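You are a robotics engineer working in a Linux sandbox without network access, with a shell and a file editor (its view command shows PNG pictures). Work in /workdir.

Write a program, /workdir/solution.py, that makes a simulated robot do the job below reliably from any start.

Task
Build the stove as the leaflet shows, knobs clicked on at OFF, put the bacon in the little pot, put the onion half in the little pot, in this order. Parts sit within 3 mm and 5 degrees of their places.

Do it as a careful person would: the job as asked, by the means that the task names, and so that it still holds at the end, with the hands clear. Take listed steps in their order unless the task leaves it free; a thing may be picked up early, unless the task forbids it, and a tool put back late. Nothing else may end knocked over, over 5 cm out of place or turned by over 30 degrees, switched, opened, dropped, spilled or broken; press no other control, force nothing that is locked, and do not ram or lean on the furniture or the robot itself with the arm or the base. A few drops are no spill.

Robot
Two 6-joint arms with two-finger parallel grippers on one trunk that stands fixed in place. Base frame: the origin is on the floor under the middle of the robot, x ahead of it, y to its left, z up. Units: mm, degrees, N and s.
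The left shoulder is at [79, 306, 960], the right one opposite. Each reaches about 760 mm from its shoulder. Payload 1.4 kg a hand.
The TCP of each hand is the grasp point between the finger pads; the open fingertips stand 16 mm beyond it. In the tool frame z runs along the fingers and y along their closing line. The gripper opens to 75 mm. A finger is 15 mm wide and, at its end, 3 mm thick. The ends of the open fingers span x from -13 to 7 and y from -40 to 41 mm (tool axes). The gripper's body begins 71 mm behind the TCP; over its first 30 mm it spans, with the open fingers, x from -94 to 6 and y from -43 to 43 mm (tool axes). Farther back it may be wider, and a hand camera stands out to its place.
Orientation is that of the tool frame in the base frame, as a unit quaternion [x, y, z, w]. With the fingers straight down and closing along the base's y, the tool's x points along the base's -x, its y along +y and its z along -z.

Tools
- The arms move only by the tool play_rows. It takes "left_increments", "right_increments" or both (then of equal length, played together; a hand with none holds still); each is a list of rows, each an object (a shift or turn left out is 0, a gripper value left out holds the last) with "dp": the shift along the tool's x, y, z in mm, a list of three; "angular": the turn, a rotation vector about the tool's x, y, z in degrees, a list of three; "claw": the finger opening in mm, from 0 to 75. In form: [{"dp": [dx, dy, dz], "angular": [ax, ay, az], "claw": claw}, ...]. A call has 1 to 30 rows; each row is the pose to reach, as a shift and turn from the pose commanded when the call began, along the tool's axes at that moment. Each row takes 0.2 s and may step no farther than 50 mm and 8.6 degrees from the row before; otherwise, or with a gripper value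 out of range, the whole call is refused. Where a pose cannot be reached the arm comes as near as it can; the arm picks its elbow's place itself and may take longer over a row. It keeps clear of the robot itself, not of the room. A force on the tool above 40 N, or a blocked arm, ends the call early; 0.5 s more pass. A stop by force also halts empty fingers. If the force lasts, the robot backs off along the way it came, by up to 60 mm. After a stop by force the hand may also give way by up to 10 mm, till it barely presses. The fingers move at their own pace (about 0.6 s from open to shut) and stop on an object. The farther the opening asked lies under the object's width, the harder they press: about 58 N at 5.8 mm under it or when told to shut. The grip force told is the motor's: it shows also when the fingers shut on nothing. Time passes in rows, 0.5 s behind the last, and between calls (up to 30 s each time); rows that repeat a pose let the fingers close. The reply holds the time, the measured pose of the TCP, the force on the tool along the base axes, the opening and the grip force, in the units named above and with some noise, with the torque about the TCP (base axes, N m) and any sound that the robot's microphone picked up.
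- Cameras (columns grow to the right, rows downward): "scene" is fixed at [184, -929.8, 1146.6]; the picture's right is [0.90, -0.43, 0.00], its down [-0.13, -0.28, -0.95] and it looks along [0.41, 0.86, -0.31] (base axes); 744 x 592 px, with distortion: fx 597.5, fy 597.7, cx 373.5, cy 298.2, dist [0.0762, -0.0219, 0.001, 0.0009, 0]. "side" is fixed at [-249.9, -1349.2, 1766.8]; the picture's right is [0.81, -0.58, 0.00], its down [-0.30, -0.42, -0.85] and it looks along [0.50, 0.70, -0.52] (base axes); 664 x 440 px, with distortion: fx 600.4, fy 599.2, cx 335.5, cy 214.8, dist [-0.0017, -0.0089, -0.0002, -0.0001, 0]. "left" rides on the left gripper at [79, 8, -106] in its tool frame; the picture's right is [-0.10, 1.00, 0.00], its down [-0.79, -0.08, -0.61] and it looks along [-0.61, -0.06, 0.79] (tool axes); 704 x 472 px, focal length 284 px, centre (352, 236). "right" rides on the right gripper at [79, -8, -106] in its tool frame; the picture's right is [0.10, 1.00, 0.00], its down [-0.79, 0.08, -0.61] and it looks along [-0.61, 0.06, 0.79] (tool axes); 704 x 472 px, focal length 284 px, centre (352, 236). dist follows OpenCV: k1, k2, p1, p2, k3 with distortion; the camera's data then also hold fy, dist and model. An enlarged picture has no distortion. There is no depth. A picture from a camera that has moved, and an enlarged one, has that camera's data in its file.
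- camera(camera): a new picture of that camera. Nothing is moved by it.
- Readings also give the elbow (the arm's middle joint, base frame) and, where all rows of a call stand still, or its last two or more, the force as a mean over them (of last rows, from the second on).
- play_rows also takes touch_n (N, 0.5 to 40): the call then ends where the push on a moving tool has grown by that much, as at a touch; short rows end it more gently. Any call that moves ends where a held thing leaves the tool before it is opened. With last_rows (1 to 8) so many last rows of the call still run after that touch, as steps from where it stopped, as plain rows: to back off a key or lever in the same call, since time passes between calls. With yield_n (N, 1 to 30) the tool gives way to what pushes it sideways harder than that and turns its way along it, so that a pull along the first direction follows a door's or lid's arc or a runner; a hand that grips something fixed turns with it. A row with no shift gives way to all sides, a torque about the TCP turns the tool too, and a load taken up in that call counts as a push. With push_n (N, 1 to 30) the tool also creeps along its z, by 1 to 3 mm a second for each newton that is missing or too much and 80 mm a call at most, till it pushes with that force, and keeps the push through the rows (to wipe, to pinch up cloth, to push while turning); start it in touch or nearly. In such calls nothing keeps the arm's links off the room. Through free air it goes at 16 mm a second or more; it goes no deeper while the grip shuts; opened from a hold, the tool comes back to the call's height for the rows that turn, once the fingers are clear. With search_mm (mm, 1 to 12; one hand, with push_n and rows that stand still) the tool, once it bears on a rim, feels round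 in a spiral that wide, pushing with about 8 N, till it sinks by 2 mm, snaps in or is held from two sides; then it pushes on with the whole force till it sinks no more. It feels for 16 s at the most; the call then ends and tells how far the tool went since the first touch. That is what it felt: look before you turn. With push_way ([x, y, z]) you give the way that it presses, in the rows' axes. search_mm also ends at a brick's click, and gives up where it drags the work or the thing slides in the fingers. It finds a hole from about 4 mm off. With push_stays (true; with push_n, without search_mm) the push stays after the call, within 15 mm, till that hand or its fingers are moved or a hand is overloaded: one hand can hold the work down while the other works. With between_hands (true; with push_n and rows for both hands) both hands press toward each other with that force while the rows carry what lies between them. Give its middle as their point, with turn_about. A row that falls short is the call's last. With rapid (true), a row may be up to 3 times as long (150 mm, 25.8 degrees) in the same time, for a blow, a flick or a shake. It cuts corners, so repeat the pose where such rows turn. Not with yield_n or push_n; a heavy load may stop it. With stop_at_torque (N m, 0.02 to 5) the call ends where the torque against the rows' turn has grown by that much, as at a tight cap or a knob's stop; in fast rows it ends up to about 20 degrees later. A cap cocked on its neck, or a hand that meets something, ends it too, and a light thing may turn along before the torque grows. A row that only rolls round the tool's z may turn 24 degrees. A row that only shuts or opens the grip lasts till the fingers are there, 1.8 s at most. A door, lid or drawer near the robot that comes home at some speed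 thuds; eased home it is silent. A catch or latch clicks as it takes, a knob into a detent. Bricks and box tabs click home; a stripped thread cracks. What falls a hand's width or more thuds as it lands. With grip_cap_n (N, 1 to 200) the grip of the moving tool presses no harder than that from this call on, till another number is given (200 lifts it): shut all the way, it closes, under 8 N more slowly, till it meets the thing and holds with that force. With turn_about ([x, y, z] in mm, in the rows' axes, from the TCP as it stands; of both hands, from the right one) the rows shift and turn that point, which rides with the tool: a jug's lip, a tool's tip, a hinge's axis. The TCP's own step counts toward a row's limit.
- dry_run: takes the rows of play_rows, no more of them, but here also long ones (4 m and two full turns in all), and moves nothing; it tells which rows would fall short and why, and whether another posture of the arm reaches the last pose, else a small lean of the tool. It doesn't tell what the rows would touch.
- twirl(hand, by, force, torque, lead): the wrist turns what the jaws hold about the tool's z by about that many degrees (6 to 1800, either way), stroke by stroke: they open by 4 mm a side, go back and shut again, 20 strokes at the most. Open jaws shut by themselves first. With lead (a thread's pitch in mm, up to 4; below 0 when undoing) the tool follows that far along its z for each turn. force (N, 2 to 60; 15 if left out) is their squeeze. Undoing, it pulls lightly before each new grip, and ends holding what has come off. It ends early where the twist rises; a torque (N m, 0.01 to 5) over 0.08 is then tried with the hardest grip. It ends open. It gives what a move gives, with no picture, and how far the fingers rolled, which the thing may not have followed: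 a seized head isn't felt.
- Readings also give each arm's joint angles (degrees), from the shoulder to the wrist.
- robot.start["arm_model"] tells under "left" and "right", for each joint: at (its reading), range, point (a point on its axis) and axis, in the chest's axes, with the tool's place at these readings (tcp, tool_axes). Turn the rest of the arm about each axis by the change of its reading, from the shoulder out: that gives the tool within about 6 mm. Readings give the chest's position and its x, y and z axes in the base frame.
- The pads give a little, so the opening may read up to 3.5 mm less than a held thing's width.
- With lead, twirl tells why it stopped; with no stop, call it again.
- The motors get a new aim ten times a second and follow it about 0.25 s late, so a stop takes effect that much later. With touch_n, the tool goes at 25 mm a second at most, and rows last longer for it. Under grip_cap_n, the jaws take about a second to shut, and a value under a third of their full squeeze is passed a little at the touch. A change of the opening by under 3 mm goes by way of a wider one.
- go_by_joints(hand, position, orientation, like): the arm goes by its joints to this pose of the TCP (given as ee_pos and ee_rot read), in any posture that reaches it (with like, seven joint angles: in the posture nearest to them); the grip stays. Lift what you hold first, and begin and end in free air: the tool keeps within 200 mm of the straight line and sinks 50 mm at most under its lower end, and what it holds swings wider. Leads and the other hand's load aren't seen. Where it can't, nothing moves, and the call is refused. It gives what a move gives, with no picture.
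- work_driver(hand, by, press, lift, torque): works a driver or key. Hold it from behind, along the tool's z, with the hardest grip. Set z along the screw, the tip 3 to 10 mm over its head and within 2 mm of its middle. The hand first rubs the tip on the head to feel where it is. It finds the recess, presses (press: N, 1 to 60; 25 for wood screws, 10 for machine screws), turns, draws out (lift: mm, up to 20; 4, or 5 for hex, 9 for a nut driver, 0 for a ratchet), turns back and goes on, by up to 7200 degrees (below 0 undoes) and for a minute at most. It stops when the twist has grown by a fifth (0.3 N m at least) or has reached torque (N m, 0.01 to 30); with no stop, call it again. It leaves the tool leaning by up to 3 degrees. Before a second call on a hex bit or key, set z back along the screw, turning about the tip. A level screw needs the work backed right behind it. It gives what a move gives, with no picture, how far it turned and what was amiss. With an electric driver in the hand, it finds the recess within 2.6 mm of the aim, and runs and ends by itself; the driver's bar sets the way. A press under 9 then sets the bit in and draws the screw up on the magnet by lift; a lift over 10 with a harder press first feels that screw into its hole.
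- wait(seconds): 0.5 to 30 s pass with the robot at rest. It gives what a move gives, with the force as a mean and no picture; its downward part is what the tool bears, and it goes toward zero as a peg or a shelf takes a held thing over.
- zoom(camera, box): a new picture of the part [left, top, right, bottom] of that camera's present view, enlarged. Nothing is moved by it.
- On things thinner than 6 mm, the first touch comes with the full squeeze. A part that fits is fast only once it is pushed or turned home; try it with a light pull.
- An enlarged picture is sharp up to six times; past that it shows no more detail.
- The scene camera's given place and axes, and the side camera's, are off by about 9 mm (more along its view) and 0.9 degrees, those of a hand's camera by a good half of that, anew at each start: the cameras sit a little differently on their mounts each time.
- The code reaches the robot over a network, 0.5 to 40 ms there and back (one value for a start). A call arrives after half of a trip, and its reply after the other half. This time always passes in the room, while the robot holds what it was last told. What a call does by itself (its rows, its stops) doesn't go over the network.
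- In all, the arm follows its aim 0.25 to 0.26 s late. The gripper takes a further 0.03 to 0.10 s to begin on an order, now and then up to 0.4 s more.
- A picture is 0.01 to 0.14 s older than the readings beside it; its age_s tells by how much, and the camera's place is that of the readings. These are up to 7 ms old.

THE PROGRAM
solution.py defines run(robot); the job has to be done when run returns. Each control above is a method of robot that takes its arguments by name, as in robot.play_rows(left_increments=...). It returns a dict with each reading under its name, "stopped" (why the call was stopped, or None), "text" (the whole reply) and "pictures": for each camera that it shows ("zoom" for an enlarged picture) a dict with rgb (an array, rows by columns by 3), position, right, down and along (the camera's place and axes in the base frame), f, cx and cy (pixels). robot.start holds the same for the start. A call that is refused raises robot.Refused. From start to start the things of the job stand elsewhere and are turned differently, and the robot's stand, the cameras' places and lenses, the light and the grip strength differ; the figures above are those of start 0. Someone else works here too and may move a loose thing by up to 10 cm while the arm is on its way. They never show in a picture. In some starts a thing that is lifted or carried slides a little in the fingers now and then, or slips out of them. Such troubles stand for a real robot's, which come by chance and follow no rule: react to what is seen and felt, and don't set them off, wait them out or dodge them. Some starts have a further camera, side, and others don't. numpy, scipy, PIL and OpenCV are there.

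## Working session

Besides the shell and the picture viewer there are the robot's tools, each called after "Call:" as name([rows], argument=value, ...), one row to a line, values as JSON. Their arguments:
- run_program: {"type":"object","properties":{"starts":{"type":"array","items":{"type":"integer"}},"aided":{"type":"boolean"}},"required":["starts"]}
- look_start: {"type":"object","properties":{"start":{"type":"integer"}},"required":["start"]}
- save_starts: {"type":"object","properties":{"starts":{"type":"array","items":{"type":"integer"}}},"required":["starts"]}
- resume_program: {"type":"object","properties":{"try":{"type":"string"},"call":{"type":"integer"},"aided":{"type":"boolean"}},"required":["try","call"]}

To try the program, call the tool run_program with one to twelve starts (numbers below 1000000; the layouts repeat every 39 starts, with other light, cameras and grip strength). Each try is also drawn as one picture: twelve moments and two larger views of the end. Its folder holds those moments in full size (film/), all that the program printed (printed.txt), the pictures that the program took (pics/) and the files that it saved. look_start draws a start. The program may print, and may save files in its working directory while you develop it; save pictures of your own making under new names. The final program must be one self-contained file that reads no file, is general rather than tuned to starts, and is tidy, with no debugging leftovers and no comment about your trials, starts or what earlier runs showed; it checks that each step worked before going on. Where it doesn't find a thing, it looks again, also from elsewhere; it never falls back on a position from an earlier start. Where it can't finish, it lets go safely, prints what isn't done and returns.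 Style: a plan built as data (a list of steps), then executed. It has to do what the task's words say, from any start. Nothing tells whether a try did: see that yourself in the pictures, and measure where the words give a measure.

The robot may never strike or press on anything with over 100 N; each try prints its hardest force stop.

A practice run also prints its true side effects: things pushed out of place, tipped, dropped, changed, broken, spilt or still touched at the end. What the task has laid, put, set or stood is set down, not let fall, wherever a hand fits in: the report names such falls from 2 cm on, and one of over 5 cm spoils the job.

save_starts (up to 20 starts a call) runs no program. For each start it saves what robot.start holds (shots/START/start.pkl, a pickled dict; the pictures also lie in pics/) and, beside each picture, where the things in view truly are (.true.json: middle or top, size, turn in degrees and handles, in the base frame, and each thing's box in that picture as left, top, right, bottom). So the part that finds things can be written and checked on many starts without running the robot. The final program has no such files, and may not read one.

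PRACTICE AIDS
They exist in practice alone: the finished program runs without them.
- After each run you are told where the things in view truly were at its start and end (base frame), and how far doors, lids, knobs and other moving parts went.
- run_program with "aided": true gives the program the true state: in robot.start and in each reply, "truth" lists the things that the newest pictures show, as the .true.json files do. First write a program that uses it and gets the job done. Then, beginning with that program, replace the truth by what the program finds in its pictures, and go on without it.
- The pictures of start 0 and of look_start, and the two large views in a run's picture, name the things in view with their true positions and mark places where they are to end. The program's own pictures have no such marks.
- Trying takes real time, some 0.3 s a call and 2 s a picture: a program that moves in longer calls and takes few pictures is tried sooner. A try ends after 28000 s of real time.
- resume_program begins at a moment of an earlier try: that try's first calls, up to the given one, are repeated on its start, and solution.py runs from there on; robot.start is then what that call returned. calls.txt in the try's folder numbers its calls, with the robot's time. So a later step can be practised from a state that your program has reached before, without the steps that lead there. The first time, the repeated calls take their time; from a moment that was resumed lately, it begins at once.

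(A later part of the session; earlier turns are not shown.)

```bash
cd /workdir; cat src/30_vision_core.py; cat dev/load.py; cat tools/build.py
```

```text
# ---------------------------------------------------------------- fitting shapes to pictures

class View:
    """A picture with its camera. frame is the camera's pose: x right, y down, z along the view."""

    def __init__(self, picture, frame=None, blind=None):
        self.rgb = np.ascontiguousarray(picture["rgb"])
        self.f, self.centre = picture["f"], np.array([picture["cx"], picture["cy"]])
        if picture.get("dist") is not None:
            lens = np.array([[self.f, 0, picture["cx"]], [0, picture.get("fy", self.f), picture["cy"]], [0, 0, 1]])
            ideal = np.array([[self.f, 0, picture["cx"]], [0, self.f, picture["cy"]], [0, 0, 1]])
            self.rgb = cv2.undistort(self.rgb, lens, np.asarray(picture["dist"], float), None, ideal)
        self.frame = camera_frame(picture) if frame is None else frame
        self.size = np.array(self.rgb.shape[1::-1])
        self.blind = np.zeros(self.rgb.shape[:2], np.uint8) if blind is None else blind
        self.tones = np.log(self.rgb.astype(np.float32) + DARKNESS) @ TONE_AXES
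        self.blurred, self.colours = {}, None

    def pixels(self, points):
        """Pixels of points that are given in the camera's own axes."""
        return points[..., :2] / np.maximum(points[..., 2:], 1.0) * self.f + self.centre - HALF_PIXEL

    def project(self, points):
        return self.pixels(carry(inverse(self.frame), points))

    def shows(self, pixels, margin=2):
        inside = ((pixels >= margin) & (pixels <= self.size - 1 - margin)).all(-1)
        whole = np.clip(np.round(pixels), 0, self.size - 1).astype(int)
        return inside & (self.blind[whole[..., 1], whole[..., 0]] == 0)

    def smooth(self, sigma):
        sigma = round(2 * sigma) / 2
        if sigma not in self.blurred:
            self.blurred[sigma] = cv2.GaussianBlur(self.rgb.astype(np.float32) + DARKNESS, (0, 0), max(sigma, 0.5))
        return self.blurred[sigma]

    def contour(self, bodies, others=()):
        """The visible edges of bodies, a list of (shape, pose), in the base frame."""
        eye, rows = self.frame[:3, 3], []
        for i, (shape, frame) in enumerate(bodies):
            part = shape.contour(carry(inverse(frame), eye))
            part[:, :9] = (part[:, :9].reshape(-1, 3) @ frame[:3, :3].T).reshape(-1, 9)
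            part[:, :3] += frame[:3, 3]
            local = carry(inverse(self.frame), part[:, :3])
            part = part[(local[:, 2] > 20) & self.shows(self.pixels(local))]
            for other, place in [*bodies[:i], *bodies[i + 1:], *others]:
                back = inverse(place)
                part = part[~other.hides(carry(back, part[:, :3]), carry(back, eye))]
            rows.append(part)
        return np.vstack(rows)

    def edge_geometry(self, rows):
        """For contour rows: pixels, unit normals there, and pixels along the normal for each mm of shift."""
        local = carry(inverse(self.frame), rows[:, :3])
        sheet = np.cross(local, rows[:, 3:6] @ self.frame[:3, :3])
        sheet /= np.maximum(np.linalg.norm(sheet[:, :2], axis=1, keepdims=True), 1e-9)
        rate = (sheet * self.f / local[:, 2:]) @ self.frame[:3, :3].T
        flip = np.where((rate * rows[:, 6:9]).sum(1, keepdims=True) < 0, -1.0, 1.0)
        return self.pixels(local), sheet[:, :2] * flip, rate * flip

    def edge_strength(self, pixels, normals, step, count):
        """How much the picture changes across the normals, at count steps to either side."""
        line = pixels[:, None] + normals[:, None] * step * np.arange(-count - 1, count + 2)[:, None]
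        aside = normals[:, None, ::-1] * [1, -1] * step * 1.5
        image = self.smooth(0.7 * step)
        samples = [cv2.remap(image, (line + k * aside).astype(np.float32), None, cv2.INTER_LINEAR,
                             borderMode=cv2.BORDER_REPLICATE) for k in (-1, 0, 1)]
        mean = sum(samples) / 3
        level = 0.75 * maximum_filter(mean, (1, 9, 1))[:, 1:-1]
        across = np.linalg.norm((mean[:, 2:] - mean[:, :-2]) / level @ TONE_AXES, axis=2)
        along = np.linalg.norm((samples[2] - samples[0])[:, 1:-1] / level @ TONE_AXES, axis=2) / 1.5
        return np.maximum(across - along, 0) * self.shows(line[:, 1:-1], 1)

    def edge_peaks(self, pixels, normals, step, count):
        """Offsets (px) of the edges near each sample, and how far each is to be believed (0 to 1)."""
        g = self.edge_strength(pixels, normals, step, count + 2)
        left, mid, right = g[:, 1:-3], g[:, 2:-2], g[:, 3:-1]
        peak = (mid > left) & (mid >= right) & (left > 0) & (right > 0)
        fine = np.clip(0.5 * (left - right) / np.minimum(left - 2 * mid + right, -1e-6), -0.5, 0.5)
        sharp = np.maximum(mid - 0.6 * np.minimum(g[:, :-4], g[:, 4:]), 0)
        belief = peak * sharp ** 2 / (sharp ** 2 + FAINT_EDGE ** 2) * (0.6 + 0.4 * np.minimum(sharp / 0.4, 1))
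        return (np.arange(-count, count + 1) + fine) * step, belief


TONE_AXES = np.array([[0.58, 1.2, 0.7], [0.58, 0.0, -1.4], [0.58, -1.2, 0.7]], np.float32)
DARKNESS, FAINT_EDGE = 14, 0.045
HALF_PIXEL = 0.5


def camera_frame(picture):
    axes = np.array([picture["right"], picture["down"], picture["along"]]).T
    return pose(Rotation.from_matrix(axes).as_matrix(), picture["position"])


def spread(mm, degrees):
    """Covariance of a step from its standard deviations (numbers, or one for each axis)."""
    return np.diag(np.r_[np.broadcast_to(mm, 3), np.broadcast_to(degrees, 3)] ** 2.0)


Fit = namedtuple("Fit", "frame score count covariance")


def refine(views, bodies, frame, prior, others=(), reach=3.0, start=None):
    """Move a group of bodies, given as (shape, pose in the group), from frame onto the edges in the views.

    prior is the covariance of the step from frame; reach (mm) is how far off the edges may lie.
    """
    current = frame if start is None else start
    stiffness = np.linalg.inv(prior)
    widths = [reach * 0.5 ** k for k in range(8) if reach * 0.5 ** k > 0.3] + [0.25]
    for width in widths:
        placed = [(shape, current @ inner) for shape, inner in bodies]
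        found = []
        for view in views:
            rows = view.contour(placed, others)
            if len(rows) < 8:
                continue
            pixels, normals, rate = view.edge_geometry(rows)
            scale = np.median(np.linalg.norm(rate, axis=1))
            sigma = max(width * scale, 0.7)
            step = max(1.0, min(sigma / 2, 0.5 * scale))
            offsets, belief = view.edge_peaks(pixels, normals, step, int(3 * sigma / step) + 2)
            jacobian = np.c_[rate, np.radians(np.cross(rows[:, :3] - current[:3, 3], rate))]
            found.append((jacobian / sigma, offsets / sigma, belief, rows[:, 9]))
        if not found:
            return Fit(frame, 0.0, 0, prior)
        gone, step = difference(current, frame), np.zeros(6)
        for _ in range(6):
            normal, pull, matched = stiffness.copy(), -stiffness @ gone, 0.0
            for jacobian, offsets, belief, weights in found:
                near = belief * np.exp(-0.5 * (offsets - (jacobian @ step)[:, None]) ** 2)
                total = near.sum(1)
                trust = weights * total / (total + 0.25) * SAMPLE_WORTH
                normal += (jacobian.T * trust) @ jacobian
                pull += jacobian.T @ (trust * (near * offsets).sum(1) / (total + 1e-9))
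                matched += weights @ near.max(1)
            step = np.linalg.solve(normal, pull)
        current = nudged(current, step)
    count = sum(weights.sum() for *_, weights in found)
    return Fit(current, matched / max(count, 40), count, np.linalg.inv(normal))


SAMPLE_WORTH = 0.5


def edge_field(tones):
    """For each pixel, a vector at twice the angle of the edge there; it is 1 long at a clear edge."""
    gx, gy = (cv2.Sobel(cv2.GaussianBlur(tones, (0, 0), 0.6), cv2.CV_32F, *d, scale=0.25) for d in ((1, 0), (0, 1)))
    xx, yy, xy = (gx * gx).sum(2), (gy * gy).sum(2), (gx * gy).sum(2)
    return np.dstack([xx - yy, 2 * xy]) / (xx + yy + 0.15 ** 2)[..., None]


def slide(view, bodies, frames, reach, others=(), grain=1.0, keep=3):
    """Try each of the frames at all shifts across the view within reach (mm); give the best as (score, frame)."""
    middle = carry(inverse(view.frame), frames[0][:3, 3])
    scale = view.f / max(middle[2], 40.0)
    cell = max(1.0, grain * scale)
    size = np.round(view.size / cell).astype(int)
    seen = cv2.resize((view.blind == 0).astype(np.float32), tuple(size), interpolation=cv2.INTER_AREA) > 0.99
    field = edge_field(cv2.resize(view.tones, tuple(size), interpolation=cv2.INTER_AREA)) * seen[..., None]
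    far = int(reach * scale / cell) + 1
    field = cv2.copyMakeBorder(field.astype(np.float32), far, far, far, far, cv2.BORDER_CONSTANT)
    windows = np.lib.stride_tricks.sliding_window_view(field, (2 * far + 1, 2 * far + 1), (0, 1))
    grid = np.mgrid[-far:far + 1, -far:far + 1]
    penalty = 0.06 * (grid ** 2).sum(0) / far ** 2
    results = []
    for frame in frames:
        rows = view.contour([(shape, frame @ inner) for shape, inner in bodies], others)
        if len(rows) < 8:
            continue
        pixels, normals, _ = view.edge_geometry(rows)
        col, row = np.clip((pixels + 0.5) * size / view.size, 0, size - 1).astype(int).T
        wanted = np.c_[normals[:, 0] ** 2 - normals[:, 1] ** 2, 2 * normals[:, 0] * normals[:, 1]] * rows[:, 9:]
        scores = np.tensordot(wanted.astype(np.float32), windows[row, col], 2) / (rows[:, 9].sum() + 10) - penalty
        tops = np.argwhere(scores >= cv2.dilate(scores, np.ones((5, 5))))
        for top in sorted(tops, key=lambda t: -scores[tuple(t)])[:keep]:
            local = carry(inverse(view.frame), frame[:3, 3])
            moved = local + np.r_[(top[::-1] - far) * cell * local[2] / view.f, 0]
            results.append((scores[tuple(top)], pose(frame[:3, :3], carry(view.frame, moved))))
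    return sorted(results, key=lambda result: -result[0])[:keep]


import glob,sys,pickle,time
sys.path[:0]=['/workdir/tools','/workdir/dev']
for _f in sorted(glob.glob('/workdir/src/*.py')):
    exec(compile(open(_f).read(),_f,'exec'))
np.set_printoptions(precision=2,suppress=True,linewidth=200)
from mont import mont
def draw(view,bodies,others=(),img=None,col=(0,255,0),k=1,r=1):
    im=cv2.resize(view.rgb[...,::-1],None,fx=k,fy=k,interpolation=cv2.INTER_CUBIC) if img is None else img
    rows=view.contour(bodies,others)
    for p in view.project(rows[:,:3]): cv2.circle(im,tuple(np.round(((p+.5)*k-.5)*16).astype(int)),int(16*r),col,-1,cv2.LINE_AA,4)
    return im
def crop(view,im,frame,rad,k=1,out=460):
    c=carry(inverse(view.frame),frame[:3,3]); p=view.pixels(c)*k; s=rad*view.f/c[2]*k
    M=np.array([[out/2/s,0,out/2-p[0]*out/2/s],[0,out/2/s,out/2-p[1]*out/2/s]])
    return cv2.warpAffine(im,M,(out,out),flags=cv2.INTER_AREA if s>out/2 else cv2.INTER_CUBIC)
exec(open('/workdir/dev/debug.py').read())
def getlog(run):
    L=pickle.load(open(glob.glob(f'/workdir/runs/{run}/log.pkl')[0],'rb'))
    return L
def logview(L,i):
    l=L['looks'][i]; p=dict(l['pic'],rgb=cv2.imdecode(l['pic']['rgb'],1)); v=View(p,l['frame']); v.blind=gripper_mask(v,l['frame']@inverse(l['mount']),l['width']); v.angles=l['angles']; v.index=i; v.l=l; return v
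class FakeRobot:
    def __init__(s,start): s.start=start
NAMES={'alloy ring base':BASE,'bacon':BACON,'black flame cover':COVER,'brass flame ring':RING,'little pot':POT,'onion half':ONION,'pan support':SUPPORT,'stove knob':KNOB}
def truth(s):
    from lay import things
    return things(s%39)
def survey_views(s,calibrated=True):
    L=getlog(f'009_start{s}'); cal=Calibration(); arms={h:Arm(FakeRobot(L['start']),h,cal) for h in SIDES}
    if calibrated:
        cal.state=L['state'].copy(); cal.covariance=L['cov'].copy(); cal.errors(1)[3]=0; cal.errors(-1)[3]=0
    V=[]
    for i,l in enumerate(L['looks']):
        v=logview(L,i); v.arm=arms[l['h']]; v.arm.place(v); V.append(v)
    return cal,arms,V
def replay_survey(run,n=14):
    """calibrate on the first n looks of a log; gives scene, views"""
    L=getlog(run); cal=Calibration(); arms={h:Arm(FakeRobot(L['start']),h,cal) for h in SIDES}; V=[]
    for i,l in enumerate(L['looks'][:n]):
        v=logview(L,i); v.arm=arms[l['h']]; v.arm.place(v); V.append(v)
    sc=Scene(cal); found=[(find_stove(v),v) for v in V[:4]]
    fit,v=max(found,key=lambda p:(p[0].score-.3)*p[0].count); cal.put_stove(fit.frame); cal.absorb(v,fit)
    for i in (4,5,6,0,1,2,3,11,12,13,7,8,9,10):
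        v=V[i]; cal.moved(v.arm.side,math.inf); v.arm.place(v); f=fit_stove(sc,v)
        if f.score>.5: cal.absorb(v,f)
    for s in (1,-1): cal.moved(s,math.inf)
    for v in V: v.arm.place(v)
    return sc,V
import glob,sys
final='final' in sys.argv
extra=[a for a in sys.argv[1:] if a.endswith('.py')]
text=''.join(open(f).read() for f in sorted(glob.glob('/workdir/src/*.py')))
if final: text=''.join(l for l in text.splitlines(True) if not l.rstrip().endswith('#DBG')).rstrip()+'\n'
else: text+='\n\n'+open('/workdir/dev/debug.py').read()+''.join('\n\n'+open(f).read() for f in extra)
open('/workdir/solution.py','w').write(text); compile(text,'solution.py','exec'); print(len(text.splitlines()),'lines')
```

```bash
free -m; cat /sys/fs/cgroup/memory.max /sys/fs/cgroup/memory.events /sys/fs/cgroup/memory.peak 2>&1; dmesg 2>&1 | tail -10; cd /workdir; cat dev/debug.py; for d in runs/032_*; do echo $d $(ls -l --time-style=full-iso $d/pics | awk '{print $7}' | sort | tail -1); done; ps aux --sort=-rss | head
```

```text
               total        used        free      shared  buff/cache   available
Mem:            3984         344        3604          13         259        3640
Swap:              0           0           0
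cat: /sys/fs/cgroup/memory.max: No such file or directory
cat: /sys/fs/cgroup/memory.events: No such file or directory
cat: /sys/fs/cgroup/memory.peak: No such file or directory
bash: line 60: dmesg: command not found
import pickle,time
np.set_printoptions(precision=2,suppress=True,linewidth=200)
DBG=dict(follow=[],looks=[],notes=[])
def debug_follow(arm,motors,ways,path,push):
    DBG['follow'].append(dict(h=arm.hand,want=motors,ways=ways,got=arm.motors.copy(),order=arm.order.copy(),path=np.array(path),held=arm.held.kind.name if arm.held else None,grip=arm.grip,push=push,trim=arm.trim.copy(),clock=arm.reply['clock'],force=arm.reply[arm.hand+'_wrist_force']))
def debug_look(arm,view,picture,reply):
    view.truth=reply.get('truth')
    view.index=len(DBG['looks'])
    DBG['looks'].append(dict(h=arm.hand,pic={k:(v if k!='rgb' else cv2.imencode('.png',v)[1]) for k,v in picture.items()},angles=view.angles,frame=view.frame.copy(),width=arm.width,mount=arm.mount,tool=arm.tool,truth=view.truth))
def debug_save(robot,**more):
    pickle.dump(dict({k:v for k,v in DBG.items() if k!='file'},start=robot.start,**more),open('log.pkl','wb'))
def debug_note(*what):
    def fmt(x):
        if isinstance(x,(float,np.floating)): return '%.2f'%x
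        if isinstance(x,(list,tuple)): return '('+' '.join(fmt(y) for y in x)+')'
        return str(x)
    line=' '.join(fmt(x) for x in what); DBG['notes'].append(line)
    if DBG.get('echo'): print(line)
    if DBG.get('file'): DBG['file'].write(line+'\n'); DBG['file'].flush()
def debug_play(arm,reply):
    extra=[l for l in reply['text'].splitlines() if not l.startswith(('clock','left_','right_','chest ','left joints','right joints','stops so far','truth'))]
    if reply['stopped'] or extra: debug_note('   REPLY',reply['stopped'],extra,[k for k in reply if not k.startswith(('clock','left','right','chest ','text','stopped','pictures','truth'))])
def debug_start(robot):
    DBG['file']=open('dbg.txt','w'); DBG['t0']=time.time(); DBG['fits']=[]; return Spy(robot)
def debug_fit(what,view,kind,fit,expected,others,axes=None):
    d=difference(fit.frame,expected)
    if axes is not None: d=np.kron(np.eye(2),axes[:3,:3]).T@d
    debug_note('  ',what,'#%d'%view.index,kind.name,fit.score,int(fit.count),d,'lean',lean_of(fit.frame),'z',fit.frame[2,3])
    if what=='check' and getattr(view,'truth',None): debug_truth(view.truth,kind,fit,expected,axes)
    if 'fits' in DBG: DBG['fits'].append(dict(what=what,i=view.index,kind=KINDS_BY_NAME(kind),frame=fit.frame,expected=expected,view=view.frame.copy(),score=fit.score,others=[(SHAPE_INDEX(s),f) for s,f in others]))
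ALLK=[KNOB,BASE,RING,COVER,SUPPORT,POT,ONION,BACON,BACON_ON_SIDE,BACON_ON_END]
def KINDS_BY_NAME(kind): return [k is kind for k in ALLK].index(True)
def SHAPE_INDEX(shape): return ([k.shape is shape for k in ALLK]+[shape is STOVE,True]).index(True)
class Spy:
    def __init__(s,robot): s.r=robot; s.start=robot.start; s.Refused=robot.Refused; DBG['calls']=[]
    def __getattr__(s,name):
        def call(**kw):
            rep=getattr(s.r,name)(**kw); DBG['calls'].append((name,kw,{k:v for k,v in rep.items() if k!='pictures'})); return rep
        return call
TRUE_NAMES={'alloy base':'alloy ring base','black cover':'black flame cover','brass ring':'brass flame ring','knob':'stove knob'}
def debug_truth(T,kind,fit,expected,stove):
    try:
        if isinstance(T,dict): T=T.get('things',T)
        st=[t for t in T if t['name']=='table stove'][0]; S=pose(rot_z(st['yaw']),(*st['centre'][:2],792))
        if stove is None: return
        want=inverse(stove)@expected
        c=[(carry(inverse(S),t['centre'])-want[:3,3],t) for t in T if t['name']==TRUE_NAMES.get(kind.name,kind.name) and 'centre' in t]
        d,t=min(c,key=lambda p:length(p[0][:2]))
        debug_note('      TRUE',kind.name,d[:2],'z',t['centre'][2],'yaw',float(wrap(t['yaw']-st['yaw']-yaw_of(want),kind.period or 1)),'tilt',t['tilt'])
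    except Exception as e: debug_note('      no truth',repr(e))
_run=run
def run(robot):
    try: _run(robot)
    finally: debug_save(robot)
runs/032_start40 00:00:00.000000000
runs/032_start43 00:00:00.000000000
runs/032_start45 00:00:00.000000000
runs/032_start53 00:00:00.000000000
runs/032_start59 00:00:00.000000000
runs/032_start60 00:00:00.000000000
runs/032_start61 00:00:00.000000000
runs/032_start64 00:00:00.000000000
runs/032_start66 00:00:00.000000000
runs/032_start78 00:00:00.000000000
USER       PID %CPU %MEM    VSZ   RSS TTY      STAT START   TIME COMMAND
root         1  0.6  0.3  65580 13468 ?        S<Ll 12:10   0:38 /process_api --firecracker-init --addr 0.0.0.0:2024 --max-ws-buffer-size 32768 --block-local-connections --log-vsock-port 5002 --control-vsock-port 5001 --listen-vsock-port 2024 --tcp-readiness-only --auth-required
agent     3569  0.0  0.1   7112  4200 ?        R    13:50   0:00 ps aux --sort=-rss
agent     1234  0.0  0.0   5772  3204 ?        Ss   12:12   0:00 bash /dev/fd/3
agent     3570  0.0  0.0   7696  3120 ?        S    13:50   0:00 head
agent     3511  0.0  0.0   5772  2948 ?        S    13:50   0:00 bash /dev/fd/3
agent     3512  0.0  0.0   5512  2720 ?        S    13:50   0:00 bash /dev/fd/3
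root         2  0.0  0.0      0     0 ?        S    12:10   0:00 [kthreadd]
```

```bash
cd /workdir; cat src/80_actions.py
```

```text
# ---------------------------------------------------------------- doing the work

# Stances of a hand: azimuth (outward) and distance from its shoulder, height, tilt and twist.
PARKED = (35, 250, 1000, 0, 0)
LOOKOUTS = ((12, 225, 1000, -8, 0), (12, 380, 1020, 3, 0), (-35, 400, 1020, 5, 0), (-35, 235, 1000, -8, 0))
MORE_LOOKOUTS = ((28, 300, 990, -5, -25), (-10, 310, 960, -5, 0), (-55, 330, 980, 0, 20))
FAST, STEADY, SLOW = 45, 18, 7
TRIES = 9

# Blur makes a part look smaller, and so farther away: by this share of its distance for each mm that a pixel spans.
SEEMING_DEPTH = 0.0055

# The pot's rounded rim makes it look so many mm nearer and higher than it is.
POT_SEEMS_NEARER, POT_SEEMS_HIGHER = 1.65, 2.0

# Where a part is aimed, outward and sideways of its place, each time that it has not found its guide.
PROBES = ((0, 0, 0), (0, 0, 0), (-1.8, 0, 0), (1.8, 0, 0), (0, 1.8, 0), (0, -1.8, 0))


class Builder:
    """Looks at the table and moves the parts, one arm at a time."""

    def __init__(self, robot):
        self.calibration = Calibration()
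        self.arms = [Arm(robot, hand, self.calibration) for hand in SIDES]
        self.scene = Scene(self.calibration)
        self.working, self.aim, self.last_seen, self.stove_lost = self.arms[0], None, None, False
        self.ruled_out, self.given_up, self.begun, self.troubled = [], [], None, False
        self.misfits = Counter()

    # -- moving

    def travel(self, arm, goal, **options):
        """Lift the hand, take it over whatever stands in its way, and bring it down to a pose."""
        self.use(arm)
        start, points, routes = arm.tool, hand_points(OPEN), []
        if arm.held:
            underside = np.vstack([circle(arm.held.kind.radius, 0, 24), circle(arm.held.kind.radius / 2, 0)])
            points = np.vstack([points, np.c_[carry(arm.grip, underside), np.zeros(len(underside))]])
        blocks = self.scene.blocks(arm.held)
        for height in max(start[2, 3] + 15, goal[2, 3]) + np.arange(0, 200, 15):
            up, down = arm.straight(start, 0, height - start[2, 3]), arm.straight(goal, height - goal[2, 3], 0)
            across = np.array([arm.pose_of(joints) for joints in np.linspace(up[-1], down[0], 30)])
            crowded = ((25 - gaps(blocks, across, points, enough=25.0).min(1)) ** 2).sum()
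            routes.append((crowded + height / 3, up, down))
            if crowded < 5:
                break
        _, up, down = min(routes, key=lambda route: route[0])
        arm.trim = np.zeros(6)
        arm.glide((up[1:], STEADY), (down[:1], FAST), (down[1:], STEADY), **options)

    def stand(self, arm, azimuth, distance, height, *more):
        """Take the open hand to a stance, or as much higher as it takes to keep clear."""
        if not self.scene.boards:
            self.use(arm)
            return arm.glide(([arm.stance(azimuth, distance, height, *more)], FAST), rest=2)
        tools = np.array([arm.pose_of(arm.stance(azimuth, distance, height + up, *more)) for up in range(0, 106, 15)])
        free = gaps(self.scene.blocks(), tools, hand_points(OPEN), enough=20.0).min(0)
        return self.travel(arm, tools[np.argmax(free)], rest=2, claw=OPEN)

    def use(self, arm):
        """Make room for this arm by parking the other one."""
        if self.working is not arm:
            self.stand(self.working, *PARKED)
        self.working = arm

    # -- looking

    def look_round(self, arm, stances):
        views = []
        for stance in stances:
            self.stand(arm, *stance)
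            views.append(arm.look())
        return views

    def look_down(self, arm, point, height, short=15, tilt=5, twist=0, size=None):
        """A view from a hand at that height above a point, and short of it."""
        way = (point - shoulder(arm.side))[:2]
        azimuth, distance = arm.side * heading(way) - twist / 5, max(length(way) - short, 235)
        self.stand(arm, azimuth, distance, point[2] + height, tilt, twist, point)
        return arm.look(point, size)

    def sight_stove(self, view):
        """Correct the calibration by the stove as the view shows it; give the fit."""
        fit = fit_stove(self.scene, view)
        debug_note("   stove", fit.score, fit.count, difference(fit.frame, self.scene.stove))  #DBG
        if fit.score > GOOD_FIT:
            self.calibration.absorb(view, fit)
        return fit

    def track_stove(self, view):
        """Sight the stove while at work on it. If it is in plain view but does not fit, it has been moved."""
        fit = self.sight_stove(view)
        if fit.count > 250 and fit.score < NO_FIT:
            self.stove_lost = True
            raise Trouble("the stove is not where it was")

    def regain_stove(self):
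        """Look for the stove round its last place."""
        self.calibration.put_stove(self.scene.stove)
        self.calibrate(self.working, [])
        if self.calibration.covariance[0, 0] > 50 ** 2:
            self.use(next(arm for arm in self.arms if arm is not self.working))
            raise Trouble("the stove does not show")
        self.stove_lost = False

    def discover_stove(self, arm):
        """Look round for the stove, wherever it stands; give the views."""
        views, found = [], []
        for stances in (LOOKOUTS, MORE_LOOKOUTS):
            views += self.look_round(arm, stances)
            found += [(find_stove(view), view) for view in views[len(found):]]
            fit, view = max(found, key=lambda pair: (pair[0].score - 0.3) * pair[0].count)
            if fit.score > GOOD_FIT and fit.count > 300:
                self.calibration.put_stove(fit.frame)
                self.calibration.absorb(view, fit)
                return views
        raise Trouble(f"the {arm.hand} camera does not show the stove")

    def calibrate(self, arm, views):
        """Look at the stove from three sides, and take in the other views of it as well; give all views."""
        close = []
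        for how in ((190, 60, 10, 0), (140, 70, 10, 35), (140, 120, 25, -35)):
            close.append(self.look_down(arm, self.scene.stove[:3, 3], *how))
            self.sight_stove(close[-1])
        for view in views:
            self.calibration.moved(arm.side, math.inf)
            self.sight_stove(arm.place(view))
        return views + close

    def survey(self):
        """Find the stove, the boards and the parts."""
        for arm in self.arms:
            arm.anchor(arm.stance(*PARKED))
        self.scene.loose = []
        left, right = self.arms
        views = self.calibrate(left, self.discover_stove(left))
        views += self.calibrate(right, self.look_round(right, LOOKOUTS))
        boards = []
        for arm in self.arms:
            fit = find_board(self.scene, [view.arm.place(view) for view in views], arm.side)
            if fit.score < POOR_FIT:
                views += self.look_round(arm, MORE_LOOKOUTS)
                fit = find_board(self.scene, views, arm.side)
            boards.append(fit.frame)
            debug_note("board", fit.score, fit.frame[:3, 3] - self.scene.stove[:3, 3])  #DBG
        self.scene.boards = boards
        self.take_stock(views)
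        self.search(MORE_LOOKOUTS)
        debug_note("survey", self.calibration.state[:4], [(t.kind.name, t.frame[:3, 3]) for t in self.scene.loose])  #DBG
        return True

    def examine(self, kinds, place):
        """Go and look whether a part of these kinds lies at a place; give the score and the part."""
        arm = min(self.arms, key=lambda arm: length(place - shoulder(arm.side)) - 60 * (arm is self.working))
        view = self.look_down(arm, place, 115, size=2 * kinds[0].radius + 80)
        score, thing = identify(self.scene, [view], kinds, place, closely=True)
        debug_fit("examine", view, thing.kind, Fit(thing.frame, score, 0, None), pose(None, place), [])  #DBG
        return score * (length((thing.frame[:3, 3] - place)[:2]) < 32), thing

    def take_stock(self, views):
        """Search the views for all parts whose places are not known, and look closely at what is in doubt."""
        def times_in(records, thing):
            return sum(name == thing.kind.name and length(there - thing.frame[:3, 3]) < 25 for name, there in records)

        def worth(candidate):
            match, score, thing = candidate
            return match + 2 * score - 0.45 * times_in(self.given_up, thing) - 9 * times_in(self.ruled_out, thing)

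        scene = self.scene
        for kinds, _ in PARTS:
            name = kinds[0].name
            for candidate in sorted(find_parts(scene, views, kinds) if scene.lacking(name) else (), key=worth)[::-1]:
                match, score, thing = candidate
                place = thing.frame[:3, 3]
                if not scene.lacking(name) or scene.taken(thing.kind, thing.frame) or worth(candidate) < 0.8:
                    continue
                if score < (GOOD_FIT if match > 0.7 else GOOD_FIT + 0.1):
                    score, thing = self.examine(kinds, place)
                if score > GOOD_FIT and not scene.taken(thing.kind, thing.frame):
                    scene.loose.append(thing)
                else:
                    self.ruled_out.append((name, place))

    def search(self, *rounds):
        """While parts are lacking, look for them: where one was last seen, then from the rounds of stances."""
        place, self.last_seen = self.last_seen, None
        if place is not None and self.scene.lacking():
            self.take_stock([self.look_down(self.working, place, 190, short) for short in (70, -30)])
        for stances, arm in itertools.product(rounds, sorted(self.arms, key=lambda arm: arm is not self.working)):
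            if self.scene.lacking():
                self.take_stock(self.look_round(arm, stances))
        self.ruled_out = []

    def forget(self, thing):
        """Count a part as lacking, to be looked for round its last place."""
        self.scene.loose.remove(thing)
        self.given_up.append((thing.kind.name, thing.frame[:3, 3]))
        self.last_seen, self.aim = self.scene.grounded(thing.frame[None, :2, 3])[0], None

    def inspect(self, arm, thing):
        """Measure a loose part from close by."""
        kind, scene, place = thing.kind, self.scene, thing.frame[:3, 3]
        view = arm.look(carry(thing.frame, UP * kind.height / 2), 2 * kind.radius + 60)
        others = [(STOVE, scene.stove), *scene.bodies(thing)]
        fit = fit_part(scene, [view], kind, [thing.frame, *scene.rests(kind, place, yaw_of(thing.frame))], 12, others)
        if fit.score < GOOD_FIT + 0.15:
            free = fit_near(view, kind, thing.frame, spread(4, 5), others, [thing.frame], 25)
            turned = fit_any_turn(scene, [view], kind, place, 25, others)
            fit = fit_askew(view, kind, best_fit([fit, turned, free._replace(score=free.score - 0.06)]), others)
        for other in ways_of_lying(kind):
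            if other is not thing.kind and fit.score < GOOD_FIT + 0.15:
                turned = fit_askew(view, other, fit_any_turn(scene, [view], other, place, 25, others), others)
                kind, fit = (other, turned) if turned.score > fit.score + 0.03 else (kind, fit)
        if kind is POT:
            fit = fit_handles([view], fit, others, thing.frame)
        debug_fit("inspect", view, kind, fit, thing.frame, others)  #DBG
        if fit.score < GOOD_FIT:
            self.forget(thing)
            raise Trouble(f"the {kind.name} is not where it was")
        thing.kind, thing.frame = kind, fit.frame

    def measure_grip(self, view):
        """Find how the held part sits in the hand."""
        arm = view.arm
        fit = fit_in_hand(view, arm.held.kind, arm.tool, arm.grip)
        debug_fit("in hand", view, arm.held.kind, fit, arm.tool @ arm.grip, [], arm.tool)  #DBG
        if fit.score < GOOD_FIT:
            raise Trouble(f"the {arm.held.kind.name} does not show in the hand as it was taken")
        arm.grip = inverse(arm.tool) @ fit.frame

    def measure_seat(self, view, thing, landing):
        """Measure a part that should sit at landing; give how far it is off, or None if it does not show there."""
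        kind, scene = thing.kind, self.scene
        place, others = scene.stove @ landing, [(STOVE, scene.stove), *scene.bodies(thing)]
        tries = [place @ pose(rot_z(yaw)) for yaw in ((0, -8, 8) if kind.period else (0,))]
        fit = fit_near(view, kind, place, spread(2.5, (3, 3, 4)), others, tries, 15)
        if kind is POT:
            fit = fit_handles([view], fit, others)
        debug_fit("check", view, kind, fit, place, others, scene.stove)  #DBG
        if fit.score < GOOD_FIT:
            return None
        sight = fit.frame[:3, 3] - view.frame[:3, 3]
        error = sight * length(sight) / view.f * SEEMING_DEPTH
        if kind is POT:
            level, sunk = sight * [1, 1, 0], place[2, 3] + POT_SEEMS_HIGHER - fit.frame[2, 3]
            error = level * sunk / -sight[2] - POT_SEEMS_NEARER * unit(level)
        thing.frame = shift(*-error) @ fit.frame
        off = difference(inverse(scene.stove) @ thing.frame, landing)
        return np.r_[off[:5], wrap(off[5], kind.period) if kind.period else 0.0]

    # -- handling

    def approach(self, things, step):
        """Bring a hand over the part that is easiest to take to its place, and plan its carry from a close look."""
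        seen = None
        for inertia in (3, 3, 7, 12, 18):
            legs = [(plan_leg(self.scene, self.arms, thing, goals_of(self.scene, step, thing.kind), inertia), thing)
                    for thing in things]
            leg, thing = min(legs, key=lambda pair: pair[0].cost)
            debug_note(" leg", thing.kind.name, leg.arm.hand, leg.cost, "tilt", 180 - lean_of(leg.hold), "final", leg.final, leg.arm.joints_for(thing.frame @ leg.hold), leg.arm.joints_for(self.scene.stove @ leg.landing @ leg.hold))  #DBG
            if leg.cost > UNSAFE_COST:
                self.forget(thing)
                raise Trouble(f"the {thing.kind.name} cannot be carried to its place from where it seems to be")
            things, self.aim = [thing], thing.frame @ leg.hold
            hover = shift(z=HOVER) @ self.aim
            off = difference(hover, leg.arm.tool)
            if seen is leg.arm and length(off[:3]) < 25 and length(off[3:]) < 25:
                return thing, leg
            roomy = gaps(ROBOT_BLOCKS, hover[None], hand_points(OPEN)).min() > 8
            self.travel(leg.arm, hover, claw=OPEN if roomy else leg.width + 2 * FINGER_GAP)
            self.inspect(leg.arm, thing)
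            seen = leg.arm
        raise Trouble(f"no hold on the {thing.kind.name} was found")

    def take(self, thing, leg):
        """Close the fingers on a part. A flat one is taken as deep as can be, as little of it meets the pads."""
        arm, kind, tool = leg.arm, thing.kind, thing.frame @ leg.hold
        claw = opening(self.scene.blocks(thing), tool, leg.width)
        tool = shift(z=-1.0 if kind.height < 20 else 0.0) @ tool
        way = arm.straight(tool, 30, 0, way_in(tool))
        arm.glide((way[:1], STEADY), (way[1:], SLOW), claw=claw, grip_cap_n=FIRM)
        for corrections in range(3):
            miss = difference(arm.tool, tool)
            debug_note("   take miss", miss)  #DBG
            if length(miss[:2]) < 1.8 and abs(miss[2] - 0.2) < 1.4 or miss[2] > 6 and corrections:
                break
            arm.correct(arm.aimed(np.zeros(3), tool[:3, 3]))
        miss = difference(arm.tool, tool)
        if max(length(miss[:2]), abs(miss[2])) > 4.8:
            raise Trouble(f"the fingers did not get round the {kind.name}")
        arm.play([arm.order], claw=0, grip_cap_n=kind.squeeze)
        debug_note("   gripped", arm.width, leg.width, arm.reply[arm.hand + "_finger_force"], difference(arm.tool, tool))  #DBG
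        if not 0.78 * leg.width < arm.width < leg.width + 4.5:
            raise Trouble(f"the fingers did not close on the {kind.name}")
        arm.held, arm.grip, arm.heard = thing, inverse(arm.tool) @ thing.frame, ""
        arm.grip[1, 3] = inverse(leg.hold)[1, 3]

    def lower(self, arm, landing, entry):
        """Line the held part up over its guide and let it down; give how far it stays off its landing."""
        aim, shoulder_only = max(entry - 2.5, 0), np.eye(6)[1]
        first = arm.nearly(shift(z=aim) @ landing @ inverse(arm.grip))
        rise = shoulder_only / jacobian(arm.side, first, landing[:3, 3])[2, 1]
        arm.glide(([first + rise * (entry - aim + 7 if entry else 12)], SLOW))
        for _ in range(4):
            first = arm.aimed(arm.grip[:3, 3], landing[:3, 3] + aim * UP)
            debug_note("   line up", first - arm.joints)  #DBG
            if np.abs(first - arm.joints)[3:].max() < 0.2:
                break
            arm.correct(np.where(shoulder_only, arm.joints, first))
        first = np.where(shoulder_only, first, arm.joints)
        if not entry:
            arm.correct(first + 6 * rise)
        misses = []
        for depth in (aim + 2, aim + 6) if entry else (1, 4):
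            way = arm.straight(arm.pose_of(first), 0, -depth) if aim > 5 else [first, first - rise * depth]
            arm.glide((way[-1:] if misses else way, 0.6 * SLOW))
            misses.append(difference(arm.tool @ arm.grip, landing))
            debug_note("   lowered", misses[-1], arm.reply[arm.hand + "_wrist_force"])  #DBG
            if misses[-1][2] < (5.0 if arm.held.kind.name in FOOD else 1.2 if entry else 1.8):
                break
        return np.r_[misses[0][:2], misses[-1][2]]

    def press(self, arm):
        """Push the held knob down, harder and harder, till it clicks."""
        seated = arm.joints
        for push in (6, 9, 11):
            if "snap" not in arm.heard:
                arm.follow([seated], push=push)
                debug_note("   push", push, difference(arm.tool, arm.pose_of(seated)), arm.reply[arm.hand + "_wrist_force"])  #DBG
        if "snap" not in arm.heard:
            raise Trouble("the knob did not click")

    def set_down(self, leg):
        """Carry the held part to its landing and let it go there."""
        arm, scene, kind = leg.arm, self.scene, leg.arm.held.kind
        self.aim = scene.stove @ leg.landing @ leg.hold
        self.travel(arm, scene.stove @ leg.landing @ shift(z=leg.entry + 22) @ inverse(arm.grip))
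        miss, outward = np.zeros(3), rot_z(heading(self.aim[:3, 3] - shoulder(arm.side)))
        probes = PROBES if leg.entry else PROBES[:1] * 3
        for number, probe in enumerate(probes, 1):
            view = arm.look()
            self.measure_grip(view)
            self.track_stove(view)
            aside = outward @ probe - 0.6 * miss * [1, 1, 0]
            miss = self.lower(arm, shift(*aside) @ scene.stove @ leg.landing, leg.entry)
            on_guide = miss[2] > max(3.0, leg.entry / 2) and leg.entry > 0
            off_centre = length((aside + miss)[:2]) > 1.6 and kind is POT and leg.final
            if miss[2] < 7 and (number == len(probes) or not (on_guide or off_centre)):
                break
            arm.glide((arm.straight(arm.tool, 0, leg.entry + 22 - miss[2]), STEADY))
        else:
            raise Trouble(f"the {kind.name} does not go down on its place")
        if kind is KNOB and leg.final:
            self.press(arm)
        self.let_go(arm, leg.entry)

    def let_go(self, arm, entry=0.0):
        """Relax the arm, open the fingers and draw them back."""
        thing, arm.held, arm.trim = arm.held, None, np.zeros(6)
        arm.follow([arm.joints], rest=0)
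        thing.frame = arm.tool @ arm.grip
        arm.play([arm.order], claw=opening(self.scene.blocks(thing), arm.tool, arm.width + 1.5))
        arm.glide((arm.straight(arm.tool, 0, 20), SLOW), (arm.straight(arm.tool, 35, entry + HOVER), STEADY))

    def check(self, arm, thing, landing):
        """Look at a part on the stove, from up to three sides; if it sits as it should, count it as built in.

        At first only a very good seat will do, since the measuring has its errors too.
        """
        scene, kind, offs = self.scene, thing.kind, []
        leeway = min((1.8 if kind is POT else 2.2) + 0.25 * self.misfits[thing], 2.7)
        for twist in (0, 35, -35):
            if twist or kind is POT:
                view = self.look_down(arm, (scene.stove @ landing)[:3, 3], 140, 40, 5, twist, 300)
            else:
                view = arm.look()
            self.track_stove(view)
            if (off := self.measure_seat(view, thing, landing)) is not None:
                offs.append(off)
                off = np.mean(offs[-2:], 0)
                misfit = max(length(off[:2]) / leeway, abs(off[2]) / 2.7, length(off[3:5]) / 3.5, abs(off[5]) / 3.8)
                if kind is KNOB or misfit < (0.7 if len(offs) == 1 and twist >= 0 else 1):
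                    return scene.build_in(thing, nudged(landing, off * [1, 1, 0, 0, 0, 1]))
                if len(offs) > 1 and misfit > 1.5:
                    break
        self.misfits[thing] += 1
        raise Trouble(f"the {kind.name} does not sit right")

    def check_food(self, arm, thing, landing):
        """Look into the pot for a piece of food. If it does not show there, it may show nowhere else either."""
        scene, kinds = self.scene, ways_of_lying(thing.kind)
        for twist in (0, 35, -35):
            view = self.look_down(arm, (scene.stove @ landing)[:3, 3], 140, 0, 5, twist, 300)
            self.sight_stove(view)
            place = scene.grounded((scene.stove @ landing)[None, :2, 3])[0]
            score, seen = identify(scene, [view], kinds, place, True, thing)
            debug_fit("check", view, seen.kind, Fit(seen.frame, score, 0, None), scene.stove @ landing, [])  #DBG
            if score > POOR_FIT and length((seen.frame - scene.stove @ scene.pot.frame)[:2, 3]) < POT_FLOOR_RADIUS:
                thing.kind = seen.kind
                return scene.build_in(thing, inverse(scene.stove) @ seen.frame)
        self.forget(thing)
        self.search(LOOKOUTS)
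        if not scene.lacking(thing.kind.name):
            raise Trouble(f"the {thing.kind.name} lies outside the pot")
        return scene.built.append(Thing(thing.kind, landing))

    def check_again(self, step):
        """Look whether the part of an earlier step still sits right; if not, it counts as loose again."""
        thing = next(thing for thing in self.scene.built if thing.kind.name == step.name)
        seats = [step.seat @ pose(rot_z(yaw)) for yaw in range(0, 360, thing.kind.period)]
        landing = min(seats, key=lambda seat: length(difference(seat, thing.frame)))
        self.scene.built.remove(thing)
        self.scene.loose.append(thing)
        thing.frame = self.scene.stove @ thing.frame
        self.misfits[thing] += 2
        self.check(self.working, thing, landing)

    def put_back(self, arm):
        """Set the held part down where it was taken."""
        arm.glide((arm.straight(arm.tool, 0, 15), SLOW))
        self.travel(arm, shift(z=25) @ arm.held.frame @ inverse(arm.grip))
        self.lower(arm, arm.held.frame, 0.0)
        self.let_go(arm)

    def recover(self):
        """After trouble: put back what the hand still holds, draw the hand back and give it a fresh order."""
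        arm = self.working
        if self.aim is not None:
            arm.shunned.append(self.aim)
        self.aim = None
        for _ in range(3):
            try:
                if arm.held and arm.width >= 2:
                    self.put_back(arm)
            except Trouble as trouble:
                print(trouble)
        if arm.held:
            arm.held.frame = arm.tool @ arm.grip
            self.forget(arm.held)
        arm.held, arm.trim = None, np.zeros(6)
        arm.play([arm.order], claw=min(arm.width + 10, OPEN))
        arm.glide((arm.straight(arm.tool, 0, 45), STEADY))
        arm.anchor(arm.motors)

    def persist(self, action, *arguments):
        """Repeat an action till it tells whether it has worked, and recover from each trouble on the way."""
        for _ in range(TRIES):
            try:
                if self.troubled:
                    self.recover()
                    self.troubled = False
                if (outcome := action(*arguments)) is not None:
                    return outcome
            except Trouble as trouble:
                print(trouble)
                debug_note("TROUBLE", trouble)  #DBG
                self.troubled = True
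        return False

    def work_on(self, step):
        """Take a step of the plan one carry further; tell whether it is done, or None while it goes on."""
        scene = self.scene
        debug_note("STEP", step.words, time.time() - DBG["t0"])  #DBG
        if step.again and any(thing.kind.name == step.name for thing in scene.built):
            self.check_again(step)
            return True
        if self.stove_lost:
            self.regain_stove()
        if self.last_seen is not None or not any(loose.kind.name == step.name for loose in scene.loose):
            self.search(LOOKOUTS, MORE_LOOKOUTS)
        things = [loose for loose in scene.loose if loose.kind.name == step.name]
        if not things:
            return False
        begun = [loose for loose in things if loose is self.begun or loose.frame[2, 3] > scene.table + 40]
        thing, leg = self.approach(begun or things, step)
        self.begun = thing
        self.take(thing, leg)
        self.set_down(leg)
        if leg.final:
            self.aim = None
            leg.arm.play([leg.arm.order], claw=OPEN)
            (self.check_food if step.seat is None else self.check)(leg.arm, thing, leg.landing)
            return True
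        thing.frame = pose(rot_z(yaw_of(thing.frame)), scene.grounded(thing.frame[None, :2, 3])[0])
        return None

    def retire(self):
        """Park the working arm."""
        self.use(None)
        return True
```

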